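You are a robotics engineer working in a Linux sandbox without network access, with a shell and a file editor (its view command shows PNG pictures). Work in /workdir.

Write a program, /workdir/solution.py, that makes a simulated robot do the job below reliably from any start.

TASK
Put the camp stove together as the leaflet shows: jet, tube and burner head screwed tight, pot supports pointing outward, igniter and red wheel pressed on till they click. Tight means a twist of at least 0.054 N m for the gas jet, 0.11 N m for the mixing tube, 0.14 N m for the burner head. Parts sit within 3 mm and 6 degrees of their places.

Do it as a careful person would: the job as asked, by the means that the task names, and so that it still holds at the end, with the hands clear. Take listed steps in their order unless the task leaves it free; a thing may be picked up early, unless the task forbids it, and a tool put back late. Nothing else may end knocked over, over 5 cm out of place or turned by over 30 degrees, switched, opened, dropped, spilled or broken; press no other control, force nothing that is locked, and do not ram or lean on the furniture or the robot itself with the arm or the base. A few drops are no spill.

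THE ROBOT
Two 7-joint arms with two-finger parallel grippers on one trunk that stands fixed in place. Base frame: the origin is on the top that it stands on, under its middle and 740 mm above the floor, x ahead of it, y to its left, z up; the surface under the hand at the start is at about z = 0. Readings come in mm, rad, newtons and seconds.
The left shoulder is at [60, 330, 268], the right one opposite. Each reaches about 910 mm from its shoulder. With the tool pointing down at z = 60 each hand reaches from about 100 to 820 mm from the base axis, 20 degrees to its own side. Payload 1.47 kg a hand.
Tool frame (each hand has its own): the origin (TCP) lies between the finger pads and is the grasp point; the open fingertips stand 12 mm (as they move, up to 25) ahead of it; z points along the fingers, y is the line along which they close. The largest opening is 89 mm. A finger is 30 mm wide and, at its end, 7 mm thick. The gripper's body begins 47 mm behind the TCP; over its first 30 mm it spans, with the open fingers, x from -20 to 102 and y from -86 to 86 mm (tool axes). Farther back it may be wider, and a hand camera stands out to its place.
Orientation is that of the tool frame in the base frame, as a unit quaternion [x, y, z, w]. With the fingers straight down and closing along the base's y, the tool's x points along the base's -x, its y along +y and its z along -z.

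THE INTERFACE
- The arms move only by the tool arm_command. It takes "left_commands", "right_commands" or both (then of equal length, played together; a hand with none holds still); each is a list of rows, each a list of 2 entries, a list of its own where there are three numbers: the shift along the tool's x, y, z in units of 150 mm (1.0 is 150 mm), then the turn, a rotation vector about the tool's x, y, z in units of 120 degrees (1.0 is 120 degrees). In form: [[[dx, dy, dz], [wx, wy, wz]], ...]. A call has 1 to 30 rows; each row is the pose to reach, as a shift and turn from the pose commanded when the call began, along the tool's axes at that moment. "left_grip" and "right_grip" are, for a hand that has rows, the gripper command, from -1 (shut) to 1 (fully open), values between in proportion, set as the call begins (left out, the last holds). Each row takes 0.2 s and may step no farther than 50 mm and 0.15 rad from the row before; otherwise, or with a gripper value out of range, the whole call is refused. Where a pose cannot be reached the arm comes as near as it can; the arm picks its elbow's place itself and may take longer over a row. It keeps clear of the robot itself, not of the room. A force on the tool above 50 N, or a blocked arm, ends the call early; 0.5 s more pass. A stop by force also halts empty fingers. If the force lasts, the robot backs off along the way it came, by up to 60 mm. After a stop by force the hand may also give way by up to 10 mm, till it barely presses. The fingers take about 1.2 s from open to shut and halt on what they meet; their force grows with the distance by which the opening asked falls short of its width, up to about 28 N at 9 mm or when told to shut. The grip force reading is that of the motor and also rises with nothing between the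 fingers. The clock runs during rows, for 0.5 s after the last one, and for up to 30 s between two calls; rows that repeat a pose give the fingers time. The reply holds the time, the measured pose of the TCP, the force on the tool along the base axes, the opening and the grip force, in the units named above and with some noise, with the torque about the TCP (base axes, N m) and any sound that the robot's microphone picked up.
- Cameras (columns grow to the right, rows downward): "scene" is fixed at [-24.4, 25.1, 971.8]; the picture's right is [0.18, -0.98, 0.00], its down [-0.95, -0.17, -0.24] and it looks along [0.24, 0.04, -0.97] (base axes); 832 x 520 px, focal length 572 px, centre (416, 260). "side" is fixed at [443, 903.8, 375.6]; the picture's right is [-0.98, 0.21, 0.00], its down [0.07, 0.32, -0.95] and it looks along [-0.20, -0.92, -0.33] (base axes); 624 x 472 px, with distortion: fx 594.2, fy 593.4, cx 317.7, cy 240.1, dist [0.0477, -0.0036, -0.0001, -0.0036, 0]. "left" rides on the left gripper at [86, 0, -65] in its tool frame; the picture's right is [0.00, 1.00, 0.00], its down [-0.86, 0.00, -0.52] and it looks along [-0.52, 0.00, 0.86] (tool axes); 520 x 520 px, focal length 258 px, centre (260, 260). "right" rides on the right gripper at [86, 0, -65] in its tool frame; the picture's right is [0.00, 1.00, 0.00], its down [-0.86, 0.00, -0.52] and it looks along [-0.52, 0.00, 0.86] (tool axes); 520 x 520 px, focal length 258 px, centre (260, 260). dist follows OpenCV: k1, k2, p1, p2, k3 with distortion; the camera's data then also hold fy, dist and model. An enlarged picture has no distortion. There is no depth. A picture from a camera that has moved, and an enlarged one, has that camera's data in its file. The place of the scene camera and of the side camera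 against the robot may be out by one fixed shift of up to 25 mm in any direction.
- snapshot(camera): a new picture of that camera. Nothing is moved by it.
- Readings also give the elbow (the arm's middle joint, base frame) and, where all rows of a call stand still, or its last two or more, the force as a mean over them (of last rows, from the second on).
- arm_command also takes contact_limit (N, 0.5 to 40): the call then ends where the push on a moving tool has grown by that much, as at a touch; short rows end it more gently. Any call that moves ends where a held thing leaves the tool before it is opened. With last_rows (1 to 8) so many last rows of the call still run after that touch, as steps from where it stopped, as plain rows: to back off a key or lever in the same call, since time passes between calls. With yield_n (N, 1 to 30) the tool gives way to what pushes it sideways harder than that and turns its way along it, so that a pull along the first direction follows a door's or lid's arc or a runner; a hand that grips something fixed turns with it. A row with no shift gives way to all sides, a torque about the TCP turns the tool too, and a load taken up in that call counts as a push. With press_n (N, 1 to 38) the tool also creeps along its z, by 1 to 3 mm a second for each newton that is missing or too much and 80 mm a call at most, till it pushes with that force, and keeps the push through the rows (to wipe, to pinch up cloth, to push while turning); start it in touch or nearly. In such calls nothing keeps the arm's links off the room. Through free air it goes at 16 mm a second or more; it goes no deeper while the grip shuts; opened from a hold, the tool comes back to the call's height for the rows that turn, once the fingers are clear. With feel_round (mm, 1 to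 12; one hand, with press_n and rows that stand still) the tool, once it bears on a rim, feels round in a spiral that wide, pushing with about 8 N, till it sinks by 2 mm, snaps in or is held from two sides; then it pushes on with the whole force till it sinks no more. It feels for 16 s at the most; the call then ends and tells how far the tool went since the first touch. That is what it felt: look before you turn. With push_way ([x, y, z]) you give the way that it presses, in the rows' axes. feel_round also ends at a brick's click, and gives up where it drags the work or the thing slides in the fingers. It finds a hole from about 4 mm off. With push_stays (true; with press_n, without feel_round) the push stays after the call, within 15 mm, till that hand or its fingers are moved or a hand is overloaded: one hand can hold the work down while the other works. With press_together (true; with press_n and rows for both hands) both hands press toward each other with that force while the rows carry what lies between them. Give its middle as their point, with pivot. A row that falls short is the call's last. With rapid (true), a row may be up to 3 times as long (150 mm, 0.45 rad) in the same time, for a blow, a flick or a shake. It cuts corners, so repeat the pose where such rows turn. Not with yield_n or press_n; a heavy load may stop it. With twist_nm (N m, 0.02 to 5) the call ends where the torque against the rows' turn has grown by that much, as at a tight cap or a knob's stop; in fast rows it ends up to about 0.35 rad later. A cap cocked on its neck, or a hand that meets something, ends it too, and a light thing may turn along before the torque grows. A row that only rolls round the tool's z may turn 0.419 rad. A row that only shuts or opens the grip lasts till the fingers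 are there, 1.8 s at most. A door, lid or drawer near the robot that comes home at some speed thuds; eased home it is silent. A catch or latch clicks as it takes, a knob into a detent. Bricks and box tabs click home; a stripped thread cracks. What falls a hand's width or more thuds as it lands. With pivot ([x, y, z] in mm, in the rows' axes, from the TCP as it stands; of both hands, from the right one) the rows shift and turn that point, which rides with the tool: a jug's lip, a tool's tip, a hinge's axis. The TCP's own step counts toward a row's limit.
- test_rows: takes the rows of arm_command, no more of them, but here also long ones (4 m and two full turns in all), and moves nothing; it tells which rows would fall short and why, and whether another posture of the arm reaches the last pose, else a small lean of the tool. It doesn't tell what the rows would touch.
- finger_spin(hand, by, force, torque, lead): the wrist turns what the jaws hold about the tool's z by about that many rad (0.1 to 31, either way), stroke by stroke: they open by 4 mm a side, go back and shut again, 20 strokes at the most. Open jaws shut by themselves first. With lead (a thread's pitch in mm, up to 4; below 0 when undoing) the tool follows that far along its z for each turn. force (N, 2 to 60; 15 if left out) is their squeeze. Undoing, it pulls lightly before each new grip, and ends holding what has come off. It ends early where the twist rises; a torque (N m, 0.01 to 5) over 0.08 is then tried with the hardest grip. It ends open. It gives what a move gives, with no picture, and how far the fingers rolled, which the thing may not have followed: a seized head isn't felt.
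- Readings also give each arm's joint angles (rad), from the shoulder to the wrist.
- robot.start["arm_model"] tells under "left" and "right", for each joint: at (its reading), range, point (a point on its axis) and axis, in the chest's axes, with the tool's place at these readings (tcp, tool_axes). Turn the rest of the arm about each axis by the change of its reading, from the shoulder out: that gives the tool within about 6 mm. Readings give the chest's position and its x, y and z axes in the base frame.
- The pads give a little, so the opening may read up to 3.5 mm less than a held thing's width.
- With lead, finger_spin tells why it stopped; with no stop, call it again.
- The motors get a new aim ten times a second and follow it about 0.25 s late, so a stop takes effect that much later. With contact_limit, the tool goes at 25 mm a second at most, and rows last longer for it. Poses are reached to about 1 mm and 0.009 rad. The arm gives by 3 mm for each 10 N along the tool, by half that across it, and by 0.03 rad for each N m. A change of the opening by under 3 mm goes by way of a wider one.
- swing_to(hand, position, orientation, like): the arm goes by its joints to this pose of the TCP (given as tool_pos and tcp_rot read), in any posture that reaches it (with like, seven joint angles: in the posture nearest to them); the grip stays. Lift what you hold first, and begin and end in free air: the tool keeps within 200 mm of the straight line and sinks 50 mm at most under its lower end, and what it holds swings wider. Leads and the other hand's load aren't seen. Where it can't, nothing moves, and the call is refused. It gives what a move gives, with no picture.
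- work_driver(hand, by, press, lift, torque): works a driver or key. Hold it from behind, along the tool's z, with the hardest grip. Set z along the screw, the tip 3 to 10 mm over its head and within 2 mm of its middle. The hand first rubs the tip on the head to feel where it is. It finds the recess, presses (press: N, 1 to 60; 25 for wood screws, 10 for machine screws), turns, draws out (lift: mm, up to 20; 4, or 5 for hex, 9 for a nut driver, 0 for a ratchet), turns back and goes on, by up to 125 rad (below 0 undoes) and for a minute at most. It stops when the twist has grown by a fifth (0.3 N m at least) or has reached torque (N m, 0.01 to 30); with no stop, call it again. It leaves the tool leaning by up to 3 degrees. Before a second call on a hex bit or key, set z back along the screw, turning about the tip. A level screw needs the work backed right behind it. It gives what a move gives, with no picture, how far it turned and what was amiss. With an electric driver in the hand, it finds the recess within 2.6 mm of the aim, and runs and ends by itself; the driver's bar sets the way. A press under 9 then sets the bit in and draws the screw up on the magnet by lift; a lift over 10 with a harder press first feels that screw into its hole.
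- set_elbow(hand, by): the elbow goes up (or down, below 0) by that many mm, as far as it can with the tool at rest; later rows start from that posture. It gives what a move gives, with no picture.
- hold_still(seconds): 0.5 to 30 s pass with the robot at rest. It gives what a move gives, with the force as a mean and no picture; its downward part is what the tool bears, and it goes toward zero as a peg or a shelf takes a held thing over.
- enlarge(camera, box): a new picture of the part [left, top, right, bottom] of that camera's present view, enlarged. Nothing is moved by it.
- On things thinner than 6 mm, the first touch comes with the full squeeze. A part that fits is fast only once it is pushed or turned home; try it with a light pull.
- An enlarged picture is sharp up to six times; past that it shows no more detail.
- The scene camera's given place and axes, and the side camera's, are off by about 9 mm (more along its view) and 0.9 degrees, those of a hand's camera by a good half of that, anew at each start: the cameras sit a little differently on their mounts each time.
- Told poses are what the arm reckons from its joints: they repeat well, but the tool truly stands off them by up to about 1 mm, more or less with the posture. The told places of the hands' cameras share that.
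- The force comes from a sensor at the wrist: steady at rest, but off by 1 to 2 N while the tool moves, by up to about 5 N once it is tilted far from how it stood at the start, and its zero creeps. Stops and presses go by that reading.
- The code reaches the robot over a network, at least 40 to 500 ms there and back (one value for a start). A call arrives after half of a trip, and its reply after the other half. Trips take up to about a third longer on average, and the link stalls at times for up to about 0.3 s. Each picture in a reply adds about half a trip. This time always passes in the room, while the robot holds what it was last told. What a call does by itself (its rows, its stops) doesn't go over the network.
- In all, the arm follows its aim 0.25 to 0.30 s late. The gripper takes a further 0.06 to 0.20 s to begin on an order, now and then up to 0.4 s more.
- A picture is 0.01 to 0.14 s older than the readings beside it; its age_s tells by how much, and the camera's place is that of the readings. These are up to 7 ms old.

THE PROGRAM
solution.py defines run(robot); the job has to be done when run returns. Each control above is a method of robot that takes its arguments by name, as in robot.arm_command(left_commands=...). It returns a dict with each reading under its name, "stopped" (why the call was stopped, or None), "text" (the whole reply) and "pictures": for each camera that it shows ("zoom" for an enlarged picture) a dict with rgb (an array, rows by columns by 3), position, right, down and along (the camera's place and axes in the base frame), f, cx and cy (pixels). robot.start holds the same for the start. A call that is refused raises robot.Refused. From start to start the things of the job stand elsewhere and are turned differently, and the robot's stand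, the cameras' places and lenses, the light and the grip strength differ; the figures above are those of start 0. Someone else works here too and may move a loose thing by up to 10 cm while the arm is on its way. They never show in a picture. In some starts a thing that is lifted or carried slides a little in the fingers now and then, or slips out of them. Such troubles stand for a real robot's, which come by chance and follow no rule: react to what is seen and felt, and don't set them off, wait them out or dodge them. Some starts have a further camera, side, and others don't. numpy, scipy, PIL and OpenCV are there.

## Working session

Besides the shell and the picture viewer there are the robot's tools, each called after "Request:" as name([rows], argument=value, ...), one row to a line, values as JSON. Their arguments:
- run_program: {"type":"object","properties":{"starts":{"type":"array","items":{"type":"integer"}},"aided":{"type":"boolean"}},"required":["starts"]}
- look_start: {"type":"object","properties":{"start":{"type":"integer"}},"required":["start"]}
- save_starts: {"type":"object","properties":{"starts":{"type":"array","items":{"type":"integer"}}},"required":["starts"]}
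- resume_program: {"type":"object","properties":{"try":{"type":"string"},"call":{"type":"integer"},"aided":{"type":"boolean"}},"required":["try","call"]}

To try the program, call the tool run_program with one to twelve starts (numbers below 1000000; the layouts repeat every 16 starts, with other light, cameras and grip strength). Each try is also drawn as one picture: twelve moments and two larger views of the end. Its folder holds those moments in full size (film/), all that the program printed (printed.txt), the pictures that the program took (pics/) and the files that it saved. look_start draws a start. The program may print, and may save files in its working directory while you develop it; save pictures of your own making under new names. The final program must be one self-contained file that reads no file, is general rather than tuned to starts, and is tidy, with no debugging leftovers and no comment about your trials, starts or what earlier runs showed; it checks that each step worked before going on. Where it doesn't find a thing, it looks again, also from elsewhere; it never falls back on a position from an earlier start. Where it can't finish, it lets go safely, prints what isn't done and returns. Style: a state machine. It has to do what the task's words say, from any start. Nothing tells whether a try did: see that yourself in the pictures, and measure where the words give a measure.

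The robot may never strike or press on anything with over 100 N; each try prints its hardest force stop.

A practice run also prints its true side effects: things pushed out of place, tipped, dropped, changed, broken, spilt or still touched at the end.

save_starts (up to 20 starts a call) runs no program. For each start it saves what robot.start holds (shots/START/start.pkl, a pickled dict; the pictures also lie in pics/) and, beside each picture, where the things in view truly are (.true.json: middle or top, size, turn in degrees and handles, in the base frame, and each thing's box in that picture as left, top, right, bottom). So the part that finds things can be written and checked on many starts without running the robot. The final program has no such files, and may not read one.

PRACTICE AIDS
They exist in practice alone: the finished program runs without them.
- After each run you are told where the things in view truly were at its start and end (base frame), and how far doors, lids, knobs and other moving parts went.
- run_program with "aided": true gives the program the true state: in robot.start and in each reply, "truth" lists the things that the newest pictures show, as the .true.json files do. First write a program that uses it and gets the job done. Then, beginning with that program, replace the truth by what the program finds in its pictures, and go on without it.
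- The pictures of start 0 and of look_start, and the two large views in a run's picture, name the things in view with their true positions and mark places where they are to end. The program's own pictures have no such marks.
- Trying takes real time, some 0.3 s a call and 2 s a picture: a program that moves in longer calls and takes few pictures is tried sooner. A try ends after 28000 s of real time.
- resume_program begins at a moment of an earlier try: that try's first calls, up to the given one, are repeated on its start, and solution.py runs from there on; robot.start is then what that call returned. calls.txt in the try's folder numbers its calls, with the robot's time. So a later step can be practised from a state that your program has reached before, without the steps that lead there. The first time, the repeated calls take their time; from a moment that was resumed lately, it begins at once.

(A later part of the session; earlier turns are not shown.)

Request:
run_program(starts=[7,14,15,2,6,1,5,9,13,11,3,4], aided=true)

```text
start 7: the program ran to its end; ended at 272 s after 198 calls; force stops 0; side effects: none; picture: runs/016_start7/film.png
truly, at the start (base frame, mm): stove base middle [275.0, 114.0, 17.0], turned 83.0 degrees; air collar middle [475.0, 196.0, 9.0], turned 77.0 degrees; wind guard middle [260.0, 412.0, 7.0], turned -158.0 degrees; pot support middle [210.0, -128.0, 56.0], turned -93.0 degrees; pot support middle [258.0, -131.0, 56.0], turned -93.0 degrees; pot support middle [306.0, -134.0, 56.0], turned -93.0 degrees; pot support middle [354.0, -137.0, 56.0], turned -93.0 degrees; gas jet middle [221.0, 229.0, 8.0], turned 0.0 degrees; mixing tube middle [263.0, 263.0, 29.0], turned -4.0 degrees; burner head middle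 [73.0, 71.0, 16.0], turned -99.0 degrees; igniter middle [358.0, -249.0, 31.0], turned 141.0 degrees; valve wheel middle [174.0, -13.0, 9.0], turned -23.0 degrees; leaflet middle [635.0, 171.0, 133.0], turned -97.0 degrees; slotted rest middle [282.0, -131.0, 14.0], turned -93.0 degrees; peg block middle [340.0, -38.0, 11.0], turned -90.0 degrees
truly, at the end (base frame, mm): stove base middle [278.0, 110.0, 17.0], turned 74.0 degrees; air collar middle [488.0, 248.0, 9.0], turned 83.0 degrees; wind guard middle [263.0, 114.0, 66.0], turned 158.0 degrees; pot support middle [210.0, -128.0, 56.0], turned -93.0 degrees; pot support middle [258.0, -131.0, 56.0], turned -93.0 degrees; pot support middle [306.0, -134.0, 56.0], turned -93.0 degrees; pot support middle [354.0, -137.0, 56.0], turned -93.0 degrees; gas jet middle [221.0, 229.0, 8.0], turned 0.0 degrees; mixing tube middle [263.0, 114.0, 43.0], turned 105.0 degrees; burner head middle [263.0, 114.0, 77.0], turned 49.0 degrees; igniter middle [358.0, -249.0, 31.0], turned 141.0 degrees; valve wheel middle [174.0, -13.0, 9.0], turned -23.0 degrees; peg block middle [340.0, -38.0, 11.0], turned -90.0 degrees; slotted rest middle [282.0, -131.0, 14.0], turned -93.0 degrees; leaflet middle [635.0, 171.0, 133.0], turned -97.0 degrees
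06, 0.08, -0.01] [0.6, 0.1, 1.0] [([274.0, 110.0, 17.0], 78.0), ([259.0, 113.0, 77.0], 86.0)] ['stopped in row 3 (left hand): the torque grew by the amount asked; the commanded pose is now the measured one']
tighten 0.12 from -0.01 t 243.2 [258.6 114.3  99.6] yaw -83.0 w 39.2 [0.04, 0.09, -0.11] [-0.4, 0.7, 1.4] [([274.0, 111.0, 17.0], 79.0), ([259.0, 114.0, 77.0], 85.0)] ['stopped in row 2 (left hand): the torque grew by the amount asked; the commanded pose is now the measured one']
tighten 0.15 from -0.11 t 246.0 [258.6 114.2  99.2] yaw -88.9 w 39.2 [0.05, 0.07, -0.12] [-0.7, 0.0, 1.1] [([274.0, 111.0, 17.0], 79.0), ([259.0, 114.0, 77.0], 81.0)] ['stopped in row 5 (left hand): the torque grew by the amount asked; the commanded pose is now the measured one']
tighten 0.24 from -0.12 t 248.4 [258.6 113.4  98.8] yaw -93.7 w 39.6 [0.03, -0.03, -0.05] [-0.5, 0.5, 0.9] [([274.0, 111.0, 17.0], 79.0), ([259.0, 114.0, 77.0], 78.0)] ['stopped in row 4 (left hand): the torque grew by the amount asked; the commanded pose is now the measured one']
tighten 0.24 from -0.05 t 249.8 [258.4 113.4  98.4] yaw -94.3 w 39.6 [0.0, 0.1, -0.04] [-0.3, 0.4, 0.7] [([274.0, 111.0, 17.0], 80.0), ([258.0, 114.0, 77.0], 79.0)] ['stopped in row 3 (left hand): the torque grew by the amount asked; the commanded pose is now the measured one']
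tighten 0.30 from -0.04 t 251.2 [258.3 113.1  97.8] yaw -95.8 w 40.0 [0.06, 0.04, -0.12] [-0.9, 0.0, 0.9] [([274.0, 112.0, 17.0], 80.0), ([258.0, 114.0, 77.0], 79.0)] ['stopped in row 3 (left hand): the torque grew by the amount asked; the commanded pose is now the measured one']
tighten 0.40 from -0.12 t 256.5 [257.9 113.   95.9] yaw -113.1 w 40.0 [-0.02, -0.01, -0.06] [-1.2, 0.1, 0.8] [([274.0, 112.0, 17.0], 80.0), ([259.0, 115.0, 77.0], 68.0)] ['stopped in row 12 (left hand): the torque grew by the amount asked; the commanded pose is now the measured one']
tighten 0.55 from -0.06 t 259.3 [258.3 113.4  95.6] yaw -118.9 w 40.0 [0.08, 0.01, -0.13] [-0.5, -0.1, 0.8] [([275.0, 112.0, 17.0], 79.0), ([260.0, 115.0, 77.0], 63.0)] ['stopped in row 6 (left hand): the torque grew by the amount asked; the commanded pose is now the measured one']
tighten 0.70 from -0.13 t 264.9 [259.7 112.8  95.4] yaw -142.9 w 39.2 [0.02, 0.1, 0.66] [-3.9, 5.8, 16.5] [([278.0, 110.0, 17.0], 74.0), ([263.0, 114.0, 76.0], 49.0)] []
left t 271.7 [258.8 113.9 180. ] yaw -144.6 w 48.4 [0.05, 0.05, 0.0] [0.3, -0.3, 0.0] [([278.0, 110.0, 17.0], 74.0), ([263.0, 114.0, 77.0], 49.0)] []

start 14: the program ran to its end; ended at 113 s after 87 calls; force stops 0; side effects: none; picture: runs/016_start14/film.png
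truly, at the start (base frame, mm): stove base middle [355.0, 265.0, 17.0], turned 178.0 degrees; air collar middle [437.0, 87.0, 9.0], turned -120.0 degrees; wind guard middle [49.0, 159.0, 7.0], turned 107.0 degrees; pot support middle [130.0, -177.0, 56.0], turned -99.0 degrees; pot support middle [177.0, -184.0, 56.0], turned -99.0 degrees; pot support middle [225.0, -191.0, 56.0], turned -99.0 degrees; pot support middle [272.0, -198.0, 56.0], turned -99.0 degrees; gas jet middle [357.0, -93.0, 8.0], turned 14.0 degrees; mixing tube middle [263.0, -87.0, 29.0], turned 115.0 degrees; burner head middle [342.0, 4.0, 16.0], turned -173.0 degrees; igniter middle [447.0, -180.0, 31.0], turned -51.0 degrees; valve wheel middle [175.0, -340.0, 9.0], turned -70.0 degrees; leaflet middle [625.0, -101.0, 133.0], turned -97.0 degrees; peg block middle [340.0, -188.0, 11.0], turned -90.0 degrees; slotted rest middle [201.0, -186.0, 14.0], turned -99.0 degrees
truly, at the end (base frame, mm): stove base middle [359.0, 267.0, 17.0], turned 175.0 degrees; air collar middle [437.0, 87.0, 9.0], turned -120.0 degrees; wind guard middle [49.0, 159.0, 7.0], turned 107.0 degrees; pot support middle [130.0, -177.0, 56.0], turned -99.0 degrees; pot support middle [177.0, -184.0, 56.0], turned -99.0 degrees; pot support middle [225.0, -191.0, 56.0], turned -99.0 degrees; pot support middle [272.0, -198.0, 56.0], turned -99.0 degrees; gas jet middle [357.0, -93.0, 8.0], turned 14.0 degrees; mixing tube middle [358.0, 251.0, 43.0], turned -49.0 degrees; burner head middle [342.0, 4.0, 16.0], turned -173.0 degrees; igniter middle [447.0, -180.0, 31.0], turned -51.0 degrees; valve wheel middle [175.0, -340.0, 9.0], turned -70.0 degrees; leaflet middle [625.0, -101.0, 133.0], turned -97.0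 degrees
0.5, 0.7] [([354.0, 266.0, 17.0], 178.0), ([354.0, 250.0, 43.0], -39.0)] ['stopped in row 3 (left hand): the torque grew by the amount asked; the commanded pose is now the measured one']
tighten 0.15 from -0.04 t 87.3 [354.4 248.9  53.3] yaw -53.7 w 28.0 [0.0, -0.09, -0.14] [-1.3, 0.7, 1.1] [([354.0, 266.0, 17.0], 179.0), ([353.0, 251.0, 43.0], -39.0)] ['stopped in row 3 (left hand): the torque grew by the amount asked; the commanded pose is now the measured one']
tighten 0.19 from -0.14 t 90.1 [354.5 248.2  53.3] yaw -61.3 w 28.3 [-0.02, -0.02, -0.07] [-0.8, 0.3, 0.7] [([353.0, 266.0, 17.0], 179.0), ([353.0, 251.0, 43.0], -45.0)] ['stopped in row 7 (left hand): the torque grew by the amount asked; the commanded pose is now the measured one']
tighten 0.19 from -0.07 t 91.2 [354.2 248.2  52.5] yaw -62.3 w 28.3 [0.02, -0.09, -0.04] [-1.2, -0.6, 0.0] [([353.0, 266.0, 17.0], 179.0), ([353.0, 251.0, 43.0], -45.0)] ['stopped in row 3 (left hand): the torque grew by the amount asked; the commanded pose is now the measured one']
tighten 0.25 from -0.04 t 92.8 [354.3 247.5  51.1] yaw -66.0 w 28.8 [-0.05, -0.09, -0.05] [-1.4, -0.2, 0.1] [([353.0, 266.0, 17.0], 180.0), ([353.0, 251.0, 43.0], -44.0)] ['stopped in row 3 (left hand): the torque grew by the amount asked; the commanded pose is now the measured one']
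tighten 0.30 from -0.05 t 98.2 [353.3 246.2  45.7] yaw -90.6 w 28.3 [0.0, -0.07, 0.01] [-1.4, -0.3, 0.4] [([354.0, 267.0, 17.0], 179.0), ([353.0, 251.0, 43.0], -45.0)] ['stopped in row 15 (left hand): the torque grew by the amount asked; the commanded pose is now the measured one']
tighten 0.40 from 0.01 t 99.6 [353.1 246.2  44.9] yaw -93.2 w 28.3 [-0.01, -0.04, -0.07] [-1.1, -0.1, 0.3] [([354.0, 267.0, 17.0], 179.0), ([353.0, 251.0, 43.0], -45.0)] ['stopped in row 3 (left hand): the torque grew by the amount asked; the commanded pose is now the measured one']
tighten 0.55 from -0.07 t 104.0 [350.5 246.   39.4] yaw -118.3 w 28.3 [0.01, -0.11, 0.25] [-9.7, 1.6, 11.5] [([354.0, 267.0, 17.0], 179.0), ([353.0, 251.0, 43.0], -45.0)] []
tighten 0.70 from 0.25 t 107.2 [353.7 246.5  39. ] yaw -129.3 w 28.3 [0.01, -0.04, -0.07] [-0.9, 0.3, 0.8] [([359.0, 267.0, 17.0], 175.0), ([358.0, 251.0, 43.0], -49.0)] ['stopped in row 9 (left hand): the torque grew by the amount asked; the commanded pose is now the measured one']
left t 112.8 [353.3 246.6 128.9] yaw -129.3 w 36.7 [0.01, -0.04, 0.0] [-0.2, 0.0, 0.0] [([359.0, 267.0, 17.0], 175.0), ([358.0, 251.0, 43.0], -49.0)] []

start 15: the program ran to its end; ended at 79 s after 77 calls; force stops 0; side effects: none; picture: runs/016_start15/film.png
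truly, at the start (base frame, mm): stove base middle [287.0, 56.0, 17.0], turned -89.0 degrees; air collar middle [220.0, -70.0, 9.0], turned -126.0 degrees; wind guard middle [232.0, 289.0, 7.0], turned -107.0 degrees; pot support middle [217.0, -240.0, 56.0], turned -86.0 degrees; pot support middle [265.0, -237.0, 56.0], turned -86.0 degrees; pot support middle [313.0, -234.0, 56.0], turned -86.0 degrees; pot support middle [361.0, -230.0, 56.0], turned -86.0 degrees; gas jet middle [467.0, -12.0, 8.0], turned -115.0 degrees; mixing tube middle [416.0, 153.0, 29.0], turned 74.0 degrees; burner head middle [406.0, 248.0, 16.0], turned -28.0 degrees; igniter middle [233.0, 163.0, 31.0], turned -50.0 degrees; valve wheel middle [508.0, -200.0, 9.0], turned 18.0 degrees; slotted rest middle [289.0, -234.0, 14.0], turned -86.0 degrees; leaflet middle [597.0, 89.0, 133.0], turned -88.0 degrees; peg block middle [340.0, -88.0, 11.0], turned -90.0 degrees
truly, at the end (base frame, mm): stove base middle [287.0, 56.0, 17.0], turned -89.0 degrees; air collar middle [220.0, -70.0, 9.0], turned -126.0 degrees; wind guard middle [232.0, 289.0, 7.0], turned -107.0 degrees; pot support middle [256.0, 9.0, 58.0], turned -134.0 degrees; pot support middle [265.0, -237.0, 56.0], turned -86.0 degrees; pot support middle [351.0, 10.0, 58.0], turned -44.0 degrees; pot support middle [361.0, -231.0, 56.0], turned -86.0 degrees; gas jet middle [467.0, -12.0, 8.0], turned -115.0 degrees; mixing tube middle [416.0, 153.0, 29.0], turned 74.0 degrees; burner head middle [406.0, 248.0, 16.0], turned -28.0 degrees; igniter middle [233.0, 163.0, 31.0], turned -50.0 degrees; valve wheel middle [508.0, -200.0, 9.0], turned 18.0 degrees; peg block middle [340.0, -88.0, 11.0], turned -90.0 degrees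; leaflet middle [597.0, 89.0, 133.0], turned -88.0 degrees; slotted rest middle [289.0, -234.0, 14.0], turned -86.0 degrees
): the force on the tool changed by as much as was asked; the commanded pose now ']
   above seat [ 0.28 -0.26 -0.54]
press t 46.4 [261.1  14.  109.5] yaw 46.4 w 2.7 [-0.32, 0.06, -0.01] [-3.6, -3.7, 9.0] [([258.0, 11.0, 58.0], -134.0), ([265.0, -237.0, 56.0], -86.0), ([313.0, -234.0, 56.0], -86.0), ([361.0, -230.0, 56.0], -86.0)] []
   above seat [ 0.28  0.64 -0.74]
pot support inhand d [-0.64  0.47  0.48] [ 0.5   0.05 -0.9 ] q 0.6882860064506531 H [ 4.91  0.65 97.74]
left t 50.6 [260.8  13.6 155.8] yaw 46.5 w 10.9 [-0.02, -0.06, -0.01] [-0.4, 0.1, -0.2] [([287.0, 56.0, 17.0], -89.0), ([256.0, 9.0, 58.0], -134.0), ([265.0, -237.0, 56.0], -86.0), ([313.0, -234.0, 56.0], -86.0), ([361.0, -230.0, 56.0], -86.0)] []
seated [-1.34  0.24 -1.19] [-0.07  0.95  0.81] 0.8333333134651184
rest [ 288.36 -234.1     0.  ] -86.21431853810867 0.8925610780715942
support [-0.32 -0.05  0.08] [-0.09  1.93 -0.12] 0.8946548104286194
settle 0 [ 0.11 -0.22 -0.34]
held t 60.0 [ 312.3 -231.3  107. ] yaw 93.6 w 3.1 [0.04, -0.03, -0.01] [-0.3, -0.3, 0.1]  []
lifted t 62.8 [ 312.4 -230.6  137.3] yaw 93.6 w 3.1 [-0.05, -0.11, -0.01] [-0.8, 0.3, -0.2]  []
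pot support inhand d [-0.5  -0.02  0.45] [-0.24 -0.1   0.28] q 0.899134635925293 H [ 5.81  0.   96.7 ]
pot support inhand d [ 1.47 -0.01 -0.72] [ 0.22 -0.37 -0.91] q 0.8812767267227173 H [ 4.34  0.   97.42]
base [302.32  55.99  -0.17] [  -0.22   -0.19 -179.53] 0.7675176858901978
settle 0 [ 0.08  0.14 23.21]
touch t 72.5 [345.9  13.8 109.2] yaw 136.2 w 3.1 [-0.06, -0.09, -0.01] [-0.6, 0.4, 0.1] [([287.0, 56.0, 17.0], -89.0), ([256.0, 9.0, 58.0], -134.0), ([265.0, -237.0, 56.0], -86.0), ([349.0, 11.0, 58.0], -44.0), ([361.0, -231.0, 56.0], -86.0)] ['stopped in row 13 (right hand): the force on the tool changed by as much as was asked; the commanded pose now ']
   above seat [ 0.38 -0.26  0.01]
press t 74.2 [346.4  14.8 109.2] yaw 136.2 w 3.1 [-0.18, -0.04, 0.0] [-1.6, -1.2, 9.1] [([256.0, 9.0, 58.0], -134.0), ([265.0, -237.0, 56.0], -86.0), ([349.0, 12.0, 58.0], -44.0), ([361.0, -231.0, 56.0], -86.0)] []
   above seat [0.88 0.74 0.01]
pot support inhand d [-0.79 -0.76  0.26] [-0.67  0.33  0.73] q 0.8076940774917603 H [ 5.13 -0.75 97.16]
left t 78.4 [345.   13.7 154.7] yaw 136.2 w 10.9 [-0.01, -0.07, 0.0] [-0.5, 0.0, 0.1] [([287.0, 56.0, 17.0], -89.0), ([256.0, 9.0, 58.0], -134.0), ([265.0, -237.0, 56.0], -86.0), ([351.0, 10.0, 58.0], -44.0), ([361.0, -231.0, 56.0], -86.0)] []
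seated [ 0.39 -0.1  -2.27] [0.08 1.04 0.18] 0.7608311772346497

start 2: the program ran to its end; ended at 105 s after 99 calls; force stops 0; side effects: none; picture: runs/016_start2/film.png
truly, at the start (base frame, mm): stove base middle [153.0, 100.0, 17.0], turned -7.0 degrees; air collar middle [410.0, 40.0, 9.0], turned 121.0 degrees; wind guard middle [394.0, 287.0, 7.0], turned 37.0 degrees; pot support middle [167.0, -166.0, 56.0], turned -92.0 degrees; pot support middle [215.0, -168.0, 56.0], turned -92.0 degrees; pot support middle [263.0, -170.0, 56.0], turned -92.0 degrees; pot support middle [311.0, -172.0, 56.0], turned -92.0 degrees; gas jet middle [76.0, -76.0, 8.0], turned 19.0 degrees; mixing tube middle [355.0, 184.0, 29.0], turned -28.0 degrees; burner head middle [148.0, 251.0, 16.0], turned -178.0 degrees; igniter middle [299.0, -263.0, 31.0], turned 27.0 degrees; valve wheel middle [327.0, 74.0, 9.0], turned 139.0 degrees; leaflet middle [570.0, 56.0, 133.0], turned -93.0 degrees; peg block middle [290.0, -88.0, 11.0], turned -90.0 degrees; slotted rest middle [239.0, -168.0, 14.0], turned -92.0 degrees
truly, at the end (base frame, mm): stove base middle [153.0, 101.0, 17.0], turned -7.0 degrees; air collar middle [410.0, 40.0, 9.0], turned 121.0 degrees; wind guard middle [394.0, 287.0, 7.0], turned 37.0 degrees; pot support middle [167.0, -166.0, 56.0], turned -92.0 degrees; pot support middle [215.0, -168.0, 56.0], turned -92.0 degrees; pot support middle [263.0, -170.0, 56.0], turned -92.0 degrees; pot support middle [311.0, -172.0, 56.0], turned -92.0 degrees; gas jet middle [76.0, -76.0, 8.0], turned 19.0 degrees; mixing tube middle [355.0, 184.0, 29.0], turned -28.0 degrees; burner head middle [148.0, 251.0, 16.0], turned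 -178.0 degrees; igniter middle [160.0, 162.0, 46.0], turned 96.0 degrees; valve wheel middle [144.0, 25.0, 31.0], turned 160.0 degrees; peg block middle [290.0, -88.0, 11.0], turned -90.0 degrees; slotted rest middle [239.0, -168.0, 14.0], turned -92.0 degrees; leaflet middle [570.0, 56.0, 133.0], turned -93.0 degrees
 0.02, 0.0] w 45.2 0.0 q  []
settle 0 [ 0.47 -0.05  0.01]
grip r t 74.1 [326.8  74.3  27.8] yaw 57 err [ 0.57 -0.05  0.01] [ 0.    0.   -0.02] F [0.2, 0.3, 0.3] T [-0.04, 0.04, 0.0] w 29.6 27.9 q  []
held r t 75.1 [326.8  74.3  27.8] yaw 57 err [ 0.57 -0.05  0.01] [ 0.    0.   -0.02] F [0.2, 0.4, 0.4] T [-0.07, 0.03, 0.0] w 29.6 27.6 q  []
lift r t 76.0 [326.3  74.3  57.3] yaw 57 err [ 0.07 -0.05 -0.49] [ 0.    0.   -0.02] F [0.1, 0.2, -0.3] T [-0.04, 0.02, 0.0] w 29.6 28.2 q  []
valve wheel inhand d [-0.75  0.08 -0.39] [0.02 0.23 0.  ] q 0.5860794186592102 H [-1.01 -0.08 28.19]
base [154.49 115.83  -0.07] [ -0.03  -0.06 -96.86] 0.8079708814620972
settle 0 [-0.29 -0.3  14.59]
touch t 85.8 [143.9  26.2  59.9] yaw 82.8 w 29.6 [-0.03, -0.01, 0.0] [0.0, 0.0, 0.4] [([153.0, 100.0, 17.0], -7.0), ([144.0, 26.0, 41.0], 165.0)] ['stopped in row 4 (right hand): the force on the tool changed by as much as was asked; the commanded pose now l']
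   above seat [ 0.21  0.7  10.69]
press 4 t 87.5 [143.9  26.   59.5] yaw 82.8 w 29.6 [-0.08, -0.02, 0.0] [-0.4, -1.5, 3.1] [([144.0, 26.0, 41.0], 165.0)] []
   above seat [ 0.21  0.5  10.29]
press 7 t 89.2 [143.8  25.8  59.2] yaw 82.8 w 29.6 [-0.17, 0.0, 0.01] [-0.6, -2.2, 5.4] [([144.0, 25.0, 40.0], 165.0)] []
   above seat [0.11 0.3  9.99]
press 10 t 90.9 [143.9  25.3  53. ] yaw 82.8 w 29.6 [-0.08, 0.0, 0.01] [-0.7, -1.4, 0.3] [([144.0, 25.0, 34.0], 165.0)] []
   above seat [ 0.21 -0.2   3.79]
press 14 t 92.6 [143.9  25.5  49.5] yaw 82.9 w 29.6 [-0.17, 0.05, 0.04] [-3.0, -9.3, 14.4] [([144.0, 25.0, 31.0], 164.0)] ['heard: snap']
   above seat [ 0.21 -0.    0.29]
press 18 t 94.3 [143.9  25.8  49.1] yaw 82.9 w 29.6 [-0.25, 0.08, 0.05] [-3.0, -10.5, 17.9] [([144.0, 25.0, 31.0], 164.0)] []
   above seat [ 0.21  0.3  -0.11]
press 24 t 96.0 [144.1  27.2  46.4] yaw 82.9 w 29.3 [-0.2, 0.05, 0.05] [-2.4, -9.6, 22.3] [([144.0, 25.0, 31.0], 161.0)] []
   above seat [ 0.41  1.7  -2.81]
press 30 t 97.6 [144.2  28.7  42.2] yaw 83.0 w 29.3 [-0.19, 0.06, 0.04] [-4.2, -8.8, 25.3] [([144.0, 25.0, 31.0], 160.0)] []
   above seat [ 0.51  3.2  -7.01]
valve wheel inhand d [-3.71 -0.1  -5.9 ] [-0.16  2.45  0.  ] q 0.2957247197628021 H [-4.75  0.02 34.08]
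pull t 100.2 [144.2  28.7  42.2] yaw 82.8 w 29.3 [-0.14, 0.04, -0.03] [-2.7, -4.1, 16.5] [([153.0, 101.0, 17.0], -7.0), ([144.0, 25.0, 31.0], 160.0)] []
left t 104.0 [143.6  26.1  84.1] yaw 82.8 w 37.2 [-0.06, 0.0, 0.0] [0.0, 0.4, 0.0] [([153.0, 101.0, 17.0], -7.0), ([144.0, 25.0, 31.0], 160.0)] []

start 6: the program ran to its end; ended at 37 s after 40 calls; force stops 0; side effects: none; picture: runs/016_start6/film.png
truly, at the start (base frame, mm): stove base middle [363.0, -268.0, 17.0], turned -52.0 degrees; air collar middle [367.0, -45.0, 9.0], turned -114.0 degrees; wind guard middle [99.0, -183.0, 7.0], turned -101.0 degrees; pot support middle [433.0, -550.0, 56.0], turned -46.0 degrees; pot support middle [467.0, -517.0, 56.0], turned -46.0 degrees; pot support middle [502.0, -483.0, 56.0], turned -46.0 degrees; pot support middle [536.0, -450.0, 56.0], turned -46.0 degrees; gas jet middle [231.0, -312.0, 8.0], turned -99.0 degrees; mixing tube middle [494.0, -194.0, 29.0], turned -94.0 degrees; burner head middle [251.0, -141.0, 16.0], turned 111.0 degrees; igniter middle [396.0, -434.0, 31.0], turned 138.0 degrees; valve wheel middle [597.0, -244.0, 9.0], turned -7.0 degrees; leaflet middle [630.0, -34.0, 133.0], turned -47.0 degrees; slotted rest middle [484.0, -499.0, 14.0], turned -46.0 degrees; peg block middle [515.0, -317.0, 11.0], turned -45.0 degrees
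truly, at the end (base frame, mm): stove base middle [363.0, -268.0, 17.0], turned -52.0 degrees; air collar middle [367.0, -45.0, 9.0], turned -114.0 degrees; wind guard middle [99.0, -183.0, 7.0], turned -101.0 degrees; pot support middle [433.0, -550.0, 56.0], turned -46.0 degrees; pot support middle [467.0, -517.0, 56.0], turned -46.0 degrees; pot support middle [502.0, -483.0, 56.0], turned -46.0 degrees; pot support middle [536.0, -450.0, 56.0], turned -46.0 degrees; gas jet middle [231.0, -312.0, 8.0], turned -99.0 degrees; mixing tube middle [494.0, -194.0, 29.0], turned -94.0 degrees; burner head middle [251.0, -141.0, 16.0], turned 111.0 degrees; igniter middle [396.0, -434.0, 31.0], turned 138.0 degrees; valve wheel middle [597.0, -244.0, 9.0], turned -7.0 degrees
start 6
q l t 7.4 [291.5 266.  479.8] yaw -105 err [ 0.17 -0.08 -0.2 ] [-0.07  0.09 -0.17] F [-0.4, -0.4, 0.0] T [0.06, -0.06, 0.0] w 88.7 0.1 q [0.281, -0.63, -0.007, 1.848, -0.003, 1.923, -1.564] []
q r t 7.4 [ 213.3 -515.   480. ] yaw 40 err [ 0.27 -0.12  0.  ] [-0.07 -0.15  0.1 ] F [-0.2, -0.6, 0.2] T [0.09, -0.04, 0.0] w 88.7 0.0 q [-0.906, -0.632, 0.014, 1.848, 0.007, 1.923, -1.581] []
0 220 o
0 190 so
0 160 -o
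0 135 -o
0 115 --o
0 100 --o
160 220 o
160 190 so
160 160 -o
160 135 -so
       24 [0.85, -0.522, 0.134, 2.993, -0.01, 1.077, 2.969] (row 1: the arm would meet the robot's body; short by 15.0 mm and 0.0 rad; no clear posture reac
160 115 --xo
160 100 --so
90 220 o
90 190 s

start 1: the program ran to its end; ended at 30 s after 29 calls; force stops 0; side effects: none; picture: runs/016_start1/film.png
truly, at the start (base frame, mm): stove base middle [214.0, 46.0, 17.0], turned 58.0 degrees; air collar middle [164.0, 346.0, 9.0], turned 165.0 degrees; wind guard middle [388.0, 345.0, 7.0], turned -116.0 degrees; pot support middle [225.0, -242.0, 56.0], turned -90.0 degrees; pot support middle [273.0, -242.0, 56.0], turned -90.0 degrees; pot support middle [321.0, -242.0, 56.0], turned -90.0 degrees; pot support middle [369.0, -243.0, 56.0], turned -90.0 degrees; gas jet middle [357.0, -153.0, 8.0], turned -10.0 degrees; mixing tube middle [404.0, 236.0, 29.0], turned 153.0 degrees; burner head middle [387.0, 137.0, 16.0], turned -47.0 degrees; igniter middle [388.0, 33.0, 31.0], turned 169.0 degrees; valve wheel middle [91.0, -179.0, 9.0], turned -173.0 degrees; slotted rest middle [297.0, -241.0, 14.0], turned -90.0 degrees; leaflet middle [572.0, -41.0, 133.0], turned -79.0 degrees; peg block middle [290.0, -138.0, 11.0], turned -90.0 degrees
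truly, at the end (base frame, mm): stove base middle [214.0, 46.0, 17.0], turned 58.0 degrees; air collar middle [164.0, 346.0, 9.0], turned 165.0 degrees; wind guard middle [388.0, 345.0, 7.0], turned -116.0 degrees; pot support middle [225.0, -242.0, 56.0], turned -90.0 degrees; pot support middle [273.0, -242.0, 56.0], turned -90.0 degrees; pot support middle [321.0, -242.0, 56.0], turned -90.0 degrees; pot support middle [369.0, -243.0, 56.0], turned -90.0 degrees; gas jet middle [357.0, -153.0, 8.0], turned -10.0 degrees; mixing tube middle [404.0, 236.0, 29.0], turned 153.0 degrees; burner head middle [387.0, 137.0, 16.0], turned -47.0 degrees; igniter middle [388.0, 33.0, 31.0], turned 169.0 degrees; valve wheel middle [91.0, -179.0, 9.0], turned -173.0 degrees
start 1
q l t 4.4 [292.9 272.4 480.2] yaw -104 err [-0.15 -0.28  0.2 ] [ 0.16 -0.02 -0.01] F [0.2, -0.1, -0.1] T [0.03, 0.03, -0.01] w 89.0 0.0 q [0.269, -0.632, -0.014, 1.848, -0.007, 1.923, -1.557] []
q r t 4.4 [ 288.3 -404.1  480.3] yaw 72 err [-0.02 -0.13  0.3 ] [ 0.13 -0.19  0.03] F [-0.2, 0.4, 0.0] T [-0.07, -0.02, 0.0] w 89.0 0.2 q [-0.309, -0.63, 0.0, 1.847, -0.003, 1.925, -1.567] []

start 5: the program ran to its end; ended at 30 s after 29 calls; force stops 0; side effects: none; picture: runs/016_start5/film.png
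truly, at the start (base frame, mm): stove base middle [275.0, 139.0, 17.0], turned -91.0 degrees; air collar middle [415.0, 386.0, 9.0], turned -81.0 degrees; wind guard middle [240.0, 397.0, 7.0], turned 122.0 degrees; pot support middle [216.0, -139.0, 56.0], turned -83.0 degrees; pot support middle [264.0, -133.0, 56.0], turned -83.0 degrees; pot support middle [312.0, -127.0, 56.0], turned -83.0 degrees; pot support middle [359.0, -121.0, 56.0], turned -83.0 degrees; gas jet middle [325.0, -38.0, 8.0], turned 74.0 degrees; mixing tube middle [468.0, 447.0, 29.0], turned 151.0 degrees; burner head middle [425.0, 89.0, 16.0], turned 153.0 degrees; igniter middle [235.0, 281.0, 31.0], turned 47.0 degrees; valve wheel middle [421.0, 28.0, 9.0], turned 13.0 degrees; slotted rest middle [288.0, -129.0, 14.0], turned -83.0 degrees; leaflet middle [631.0, 255.0, 133.0], turned -84.0 degrees; peg block middle [340.0, 12.0, 11.0], turned -90.0 degrees
truly, at the end (base frame, mm): stove base middle [275.0, 139.0, 17.0], turned -91.0 degrees; air collar middle [415.0, 386.0, 9.0], turned -81.0 degrees; wind guard middle [240.0, 397.0, 7.0], turned 122.0 degrees; pot support middle [216.0, -139.0, 56.0], turned -83.0 degrees; pot support middle [264.0, -133.0, 56.0], turned -83.0 degrees; pot support middle [312.0, -127.0, 56.0], turned -83.0 degrees; pot support middle [359.0, -121.0, 56.0], turned -83.0 degrees; gas jet middle [325.0, -38.0, 8.0], turned 74.0 degrees; mixing tube middle [468.0, 447.0, 29.0], turned 151.0 degrees; burner head middle [425.0, 89.0, 16.0], turned 153.0 degrees; igniter middle [235.0, 281.0, 31.0], turned 47.0 degrees; valve wheel middle [421.0, 28.0, 9.0], turned 13.0 degrees
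start 5
q l t 4.7 [298.  361.7 480.1] yaw -82 err [ 0.14 -0.29  0.1 ] [0.08 0.09 0.12] F [0.0, 0.0, 0.0] T [0.0, -0.01, 0.0] w 88.7 0.1 q [-0.101, -0.632, -0.016, 1.848, -0.009, 1.923, -1.555] []
q r t 4.7 [ 299.6 -334.9  480. ] yaw 89 err [-0.34  0.32  0.  ] [-0.08  0.08 -0.11] F [0.1, -0.5, -0.1] T [0.08, 0.02, 0.0] w 88.7 0.0 q [-0.024, -0.634, 0.002, 1.85, 0.002, 1.923, -1.573] []

start 9: the program ran to its end; ended at 28 s after 29 calls; force stops 0; side effects: none; picture: runs/016_start9/film.png
truly, at the start (base frame, mm): stove base middle [248.0, 156.0, 17.0], turned 91.0 degrees; air collar middle [322.0, 285.0, 9.0], turned 90.0 degrees; wind guard middle [230.0, 403.0, 7.0], turned 153.0 degrees; pot support middle [191.0, -124.0, 56.0], turned -87.0 degrees; pot support middle [239.0, -122.0, 56.0], turned -87.0 degrees; pot support middle [287.0, -119.0, 56.0], turned -87.0 degrees; pot support middle [335.0, -117.0, 56.0], turned -87.0 degrees; gas jet middle [264.0, 305.0, 8.0], turned 30.0 degrees; mixing tube middle [316.0, 419.0, 29.0], turned -170.0 degrees; burner head middle [235.0, 10.0, 16.0], turned 20.0 degrees; igniter middle [179.0, 50.0, 31.0], turned -32.0 degrees; valve wheel middle [420.0, 131.0, 9.0], turned -32.0 degrees; leaflet middle [623.0, 77.0, 133.0], turned -101.0 degrees; peg block middle [340.0, 12.0, 11.0], turned -90.0 degrees; slotted rest middle [263.0, -119.0, 14.0], turned -87.0 degrees
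truly, at the end (base frame, mm): stove base middle [248.0, 156.0, 17.0], turned 91.0 degrees; air collar middle [322.0, 285.0, 9.0], turned 90.0 degrees; wind guard middle [230.0, 403.0, 7.0], turned 153.0 degrees; pot support middle [191.0, -124.0, 56.0], turned -87.0 degrees; pot support middle [239.0, -122.0, 56.0], turned -87.0 degrees; pot support middle [287.0, -119.0, 56.0], turned -87.0 degrees; pot support middle [335.0, -117.0, 56.0], turned -87.0 degrees; gas jet middle [264.0, 305.0, 8.0], turned 30.0 degrees; mixing tube middle [316.0, 419.0, 29.0], turned -170.0 degrees; burner head middle [235.0, 10.0, 16.0], turned 20.0 degrees; igniter middle [179.0, 50.0, 31.0], turned -32.0 degrees; valve wheel middle [420.0, 131.0, 9.0], turned -32.0 degrees
start 9
q l t 3.9 [299.9 341.9 479.7] yaw -87 err [ 0.21 -0.3  -0.3 ] [0.24 0.09 0.16] F [-0.1, 0.4, 0.3] T [-0.06, -0.01, 0.0] w 88.8 0.0 q [-0.042, -0.634, -0.003, 1.852, -0.002, 1.922, -1.569] []
q r t 3.9 [ 295.5 -283.7  479.9] yaw 101 err [ 0.08 -0.36 -0.1 ] [-0.09  0.07  0.18] F [-0.1, 0.2, 0.0] T [-0.03, -0.01, -0.01] w 88.8 0.1 q [0.197, -0.634, -0.002, 1.85, 0.002, 1.922, -1.567] []

start 13: the program ran to its end; ended at 10 s after 7 calls; force stops 0; side effects: none; picture: runs/016_start13/film.png
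truly, at the start (base frame, mm): stove base middle [427.0, -194.0, 17.0], turned -43.0 degrees; air collar middle [79.0, -211.0, 9.0], turned 11.0 degrees; wind guard middle [183.0, -331.0, 7.0], turned 63.0 degrees; pot support middle [485.0, -567.0, 56.0], turned -8.0 degrees; pot support middle [492.0, -520.0, 56.0], turned -8.0 degrees; pot support middle [499.0, -472.0, 56.0], turned -8.0 degrees; pot support middle [506.0, -425.0, 56.0], turned -8.0 degrees; gas jet middle [347.0, -337.0, 8.0], turned -46.0 degrees; mixing tube middle [323.0, 3.0, 29.0], turned 157.0 degrees; burner head middle [252.0, -106.0, 16.0], turned 176.0 degrees; igniter middle [586.0, -403.0, 31.0], turned 59.0 degrees; valve wheel middle [727.0, -383.0, 9.0], turned 59.0 degrees; leaflet middle [609.0, -14.0, 133.0], turned -56.0 degrees; slotted rest middle [495.0, -496.0, 14.0], turned -8.0 degrees; peg block middle [515.0, -317.0, 11.0], turned -45.0 degrees
truly, at the end (base frame, mm): stove base middle [427.0, -194.0, 17.0], turned -43.0 degrees; air collar middle [79.0, -211.0, 9.0], turned 11.0 degrees; wind guard middle [183.0, -331.0, 7.0], turned 63.0 degrees; pot support middle [485.0, -567.0, 56.0], turned -8.0 degrees; pot support middle [492.0, -520.0, 56.0], turned -8.0 degrees; pot support middle [499.0, -472.0, 56.0], turned -8.0 degrees; pot support middle [506.0, -425.0, 56.0], turned -8.0 degrees; gas jet middle [347.0, -337.0, 8.0], turned -46.0 degrees; mixing tube middle [323.0, 3.0, 29.0], turned 157.0 degrees; burner head middle [252.0, -106.0, 16.0], turned 176.0 degrees; igniter middle [586.0, -403.0, 31.0], turned 59.0 degrees; valve wheel middle [727.0, -383.0, 9.0], turned 59.0 degrees
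start 13
q l t 7.6 [290.2 263.8 480.1] yaw -106 err [-0.43  0.21  0.1 ] [-0.09 -0.07  0.04] F [0.3, 0.3, 0.0] T [-0.05, 0.05, 0.0] w 88.7 0.0 q [0.295, -0.63, -0.005, 1.847, -0.005, 1.927, -1.564] []
q r t 7.6 [ 223.1 -505.8  479.8] yaw 43 err [-0.15  0.12 -0.2 ] [-0.23  0.28 -0.06] F [0.3, 0.1, -0.2] T [-0.01, 0.04, -0.01] w 88.7 0.0 q [-0.813, -0.635, -0.007, 1.852, 0.0, 1.922, -1.567] []

start 11: the program ran to its end; ended at 5 s after 7 calls; force stops 0; side effects: none; picture: runs/016_start11/film.png
truly, at the start (base frame, mm): stove base middle [247.0, 104.0, 17.0], turned -84.0 degrees; air collar middle [356.0, 280.0, 9.0], turned 101.0 degrees; wind guard middle [417.0, 389.0, 7.0], turned -80.0 degrees; pot support middle [196.0, -122.0, 56.0], turned -95.0 degrees; pot support middle [244.0, -127.0, 56.0], turned -95.0 degrees; pot support middle [291.0, -131.0, 56.0], turned -95.0 degrees; pot support middle [339.0, -136.0, 56.0], turned -95.0 degrees; gas jet middle [182.0, 277.0, 8.0], turned 161.0 degrees; mixing tube middle [195.0, 406.0, 29.0], turned -144.0 degrees; burner head middle [241.0, 265.0, 16.0], turned -160.0 degrees; igniter middle [431.0, -10.0, 31.0], turned 174.0 degrees; valve wheel middle [416.0, -264.0, 9.0], turned -57.0 degrees; peg block middle [340.0, -38.0, 11.0], turned -90.0 degrees; leaflet middle [604.0, -20.0, 133.0], turned -85.0 degrees; slotted rest middle [268.0, -128.0, 14.0], turned -95.0 degrees
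truly, at the end (base frame, mm): stove base middle [247.0, 104.0, 17.0], turned -84.0 degrees; air collar middle [356.0, 280.0, 9.0], turned 101.0 degrees; wind guard middle [417.0, 389.0, 7.0], turned -80.0 degrees; pot support middle [196.0, -122.0, 56.0], turned -95.0 degrees; pot support middle [244.0, -127.0, 56.0], turned -95.0 degrees; pot support middle [291.0, -131.0, 56.0], turned -95.0 degrees; pot support middle [339.0, -136.0, 56.0], turned -95.0 degrees; gas jet middle [182.0, 277.0, 8.0], turned 161.0 degrees; mixing tube middle [195.0, 406.0, 29.0], turned -144.0 degrees; burner head middle [241.0, 265.0, 16.0], turned -160.0 degrees; igniter middle [431.0, -10.0, 31.0], turned 174.0 degrees; valve wheel middle [416.0, -264.0, 9.0], turned -57.0 degrees
start 11
q l t 4.5 [297.5 360.7 480. ] yaw -82 err [-0.45 -0.62  0.  ] [ 0.08  0.09 -0.04] F [0.3, 0.1, 0.0] T [-0.01, 0.05, 0.0] w 88.7 0.1 q [-0.15, -0.634, 0.009, 1.85, 0.007, 1.923, -1.58] []
q r t 4.5 [ 294.1 -280.1  479.8] yaw 102 err [-0.58 -0.35 -0.2 ] [-0.32 -0.03  0.32] F [0.3, -0.2, 0.0] T [0.01, 0.07, -0.01] w 88.7 0.1 q [0.201, -0.637, 0.003, 1.854, 0.002, 1.92, -1.571] []

start 3: the program ran to its end; ended at 6 s after 7 calls; force stops 0; side effects: none; picture: runs/016_start3/film.png
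truly, at the start (base frame, mm): stove base middle [272.0, 40.0, 17.0], turned -88.0 degrees; air collar middle [330.0, 370.0, 9.0], turned 167.0 degrees; wind guard middle [21.0, 175.0, 7.0], turned 58.0 degrees; pot support middle [71.0, -146.0, 56.0], turned -105.0 degrees; pot support middle [117.0, -159.0, 56.0], turned -105.0 degrees; pot support middle [164.0, -171.0, 56.0], turned -105.0 degrees; pot support middle [210.0, -183.0, 56.0], turned -105.0 degrees; gas jet middle [214.0, 269.0, 8.0], turned 154.0 degrees; mixing tube middle [252.0, 350.0, 29.0], turned -128.0 degrees; burner head middle [235.0, 207.0, 16.0], turned 94.0 degrees; igniter middle [141.0, 129.0, 31.0], turned 3.0 degrees; valve wheel middle [177.0, -277.0, 9.0], turned -66.0 degrees; leaflet middle [549.0, 96.0, 133.0], turned -87.0 degrees; peg block middle [290.0, -88.0, 11.0], turned -90.0 degrees; slotted rest middle [141.0, -164.0, 14.0], turned -105.0 degrees
truly, at the end (base frame, mm): stove base middle [272.0, 40.0, 17.0], turned -88.0 degrees; air collar middle [330.0, 370.0, 9.0], turned 167.0 degrees; wind guard middle [21.0, 175.0, 7.0], turned 58.0 degrees; pot support middle [71.0, -146.0, 56.0], turned -105.0 degrees; pot support middle [117.0, -159.0, 56.0], turned -105.0 degrees; pot support middle [164.0, -171.0, 56.0], turned -105.0 degrees; pot support middle [210.0, -183.0, 56.0], turned -105.0 degrees; gas jet middle [214.0, 269.0, 8.0], turned 154.0 degrees; mixing tube middle [252.0, 350.0, 29.0], turned -128.0 degrees; burner head middle [235.0, 207.0, 16.0], turned 94.0 degrees; igniter middle [141.0, 129.0, 31.0], turned 3.0 degrees; valve wheel middle [177.0, -277.0, 9.0], turned -66.0 degrees
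start 3
q l t 4.6 [300.3 322.6 479.5] yaw -92 err [ 0.41 -0.19 -0.5 ] [ 0.08 -0.08 -0.1 ] F [0.0, 0.3, 0.1] T [-0.04, -0.01, 0.01] w 88.8 0.1 q [0.037, -0.632, -0.002, 1.85, -0.002, 1.923, -1.566] []
q r t 4.6 [ 299.8 -340.1  479.6] yaw 88 err [ 0.01 -0.05 -0.4 ] [-0.08  0.24  0.03] F [0.2, -0.1, -0.4] T [0.02, 0.03, 0.0] w 88.8 0.1 q [-0.042, -0.634, -0.002, 1.852, 0.002, 1.922, -1.571] []

start 4: the program ran to its end; ended at 4 s after 7 calls; force stops 0; side effects: none; picture: runs/016_start4/film.png
truly, at the start (base frame, mm): stove base middle [211.0, 88.0, 17.0], turned 95.0 degrees; air collar middle [388.0, 248.0, 9.0], turned -134.0 degrees; wind guard middle [278.0, 350.0, 7.0], turned -17.0 degrees; pot support middle [103.0, -121.0, 56.0], turned -94.0 degrees; pot support middle [150.0, -124.0, 56.0], turned -94.0 degrees; pot support middle [198.0, -127.0, 56.0], turned -94.0 degrees; pot support middle [246.0, -131.0, 56.0], turned -94.0 degrees; gas jet middle [46.0, 203.0, 8.0], turned 154.0 degrees; mixing tube middle [121.0, 202.0, 29.0], turned -172.0 degrees; burner head middle [401.0, 130.0, 16.0], turned 153.0 degrees; igniter middle [357.0, 75.0, 31.0], turned 79.0 degrees; valve wheel middle [427.0, -162.0, 9.0], turned -71.0 degrees; leaflet middle [591.0, 137.0, 133.0], turned -90.0 degrees; peg block middle [290.0, -38.0, 11.0], turned -90.0 degrees; slotted rest middle [174.0, -125.0, 14.0], turned -94.0 degrees
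truly, at the end (base frame, mm): stove base middle [211.0, 88.0, 17.0], turned 95.0 degrees; air collar middle [388.0, 248.0, 9.0], turned -134.0 degrees; wind guard middle [278.0, 350.0, 7.0], turned -17.0 degrees; pot support middle [103.0, -121.0, 56.0], turned -94.0 degrees; pot support middle [150.0, -124.0, 56.0], turned -94.0 degrees; pot support middle [198.0, -127.0, 56.0], turned -94.0 degrees; pot support middle [246.0, -131.0, 56.0], turned -94.0 degrees; gas jet middle [46.0, 203.0, 8.0], turned 154.0 degrees; mixing tube middle [121.0, 202.0, 29.0], turned -172.0 degrees; burner head middle [401.0, 130.0, 16.0], turned 153.0 degrees; igniter middle [357.0, 75.0, 31.0], turned 79.0 degrees; valve wheel middle [427.0, -162.0, 9.0], turned -71.0 degrees
start 4
q l t 3.9 [297.8 359.8 479.9] yaw -83 err [-0.37  0.24 -0.1 ] [-0.08 -0.09  0.1 ] F [-0.1, -0.2, -0.2] T [0.03, -0.02, -0.01] w 88.7 0.0 q [-0.093, -0.632, -0.016, 1.848, -0.01, 1.925, -1.559] []
q r t 3.9 [ 295.5 -284.   480.1] yaw 101 err [ 0.04 -0.48  0.1 ] [-0.03  0.32  0.04] F [0.5, -0.2, 0.0] T [0.03, 0.07, -0.01] w 88.7 0.0 q [0.199, -0.632, -0.005, 1.848, 0.002, 1.925, -1.569] []
```

```bash
cd /workdir; for d in $(ls -d runs/* | tail -12); do echo $d $(stat -c %y $d/solution.py | cut -c12-19) $(stat -c %y $d/printed.txt | cut -c12-19) $(tail -1 $d/calls.txt); done
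```

```text
runs/016_start1 13:20:06 13:20:14 29 29.9 s swing_to
runs/016_start11 13:18:29 13:18:36 7 5.3 s enlarge
runs/016_start13 13:19:13 13:19:34 7 9.6 s enlarge
runs/016_start14 13:19:12 13:26:30 87 113.0 s enlarge
runs/016_start15 13:20:03 13:24:32 77 78.6 s enlarge
runs/016_start2 13:19:58 13:26:22 99 104.4 s enlarge
runs/016_start3 13:18:27 13:18:36 7 5.7 s enlarge
runs/016_start4 13:18:28 13:18:35 7 4.4 s enlarge
runs/016_start5 13:19:14 13:19:28 29 30.0 s swing_to
runs/016_start6 13:19:11 13:20:48 35 36.5 s test_rows
runs/016_start7 13:20:06 13:36:28 198 272.1 s enlarge
runs/016_start9 13:18:27 13:18:35 29 27.7 s swing_to
```

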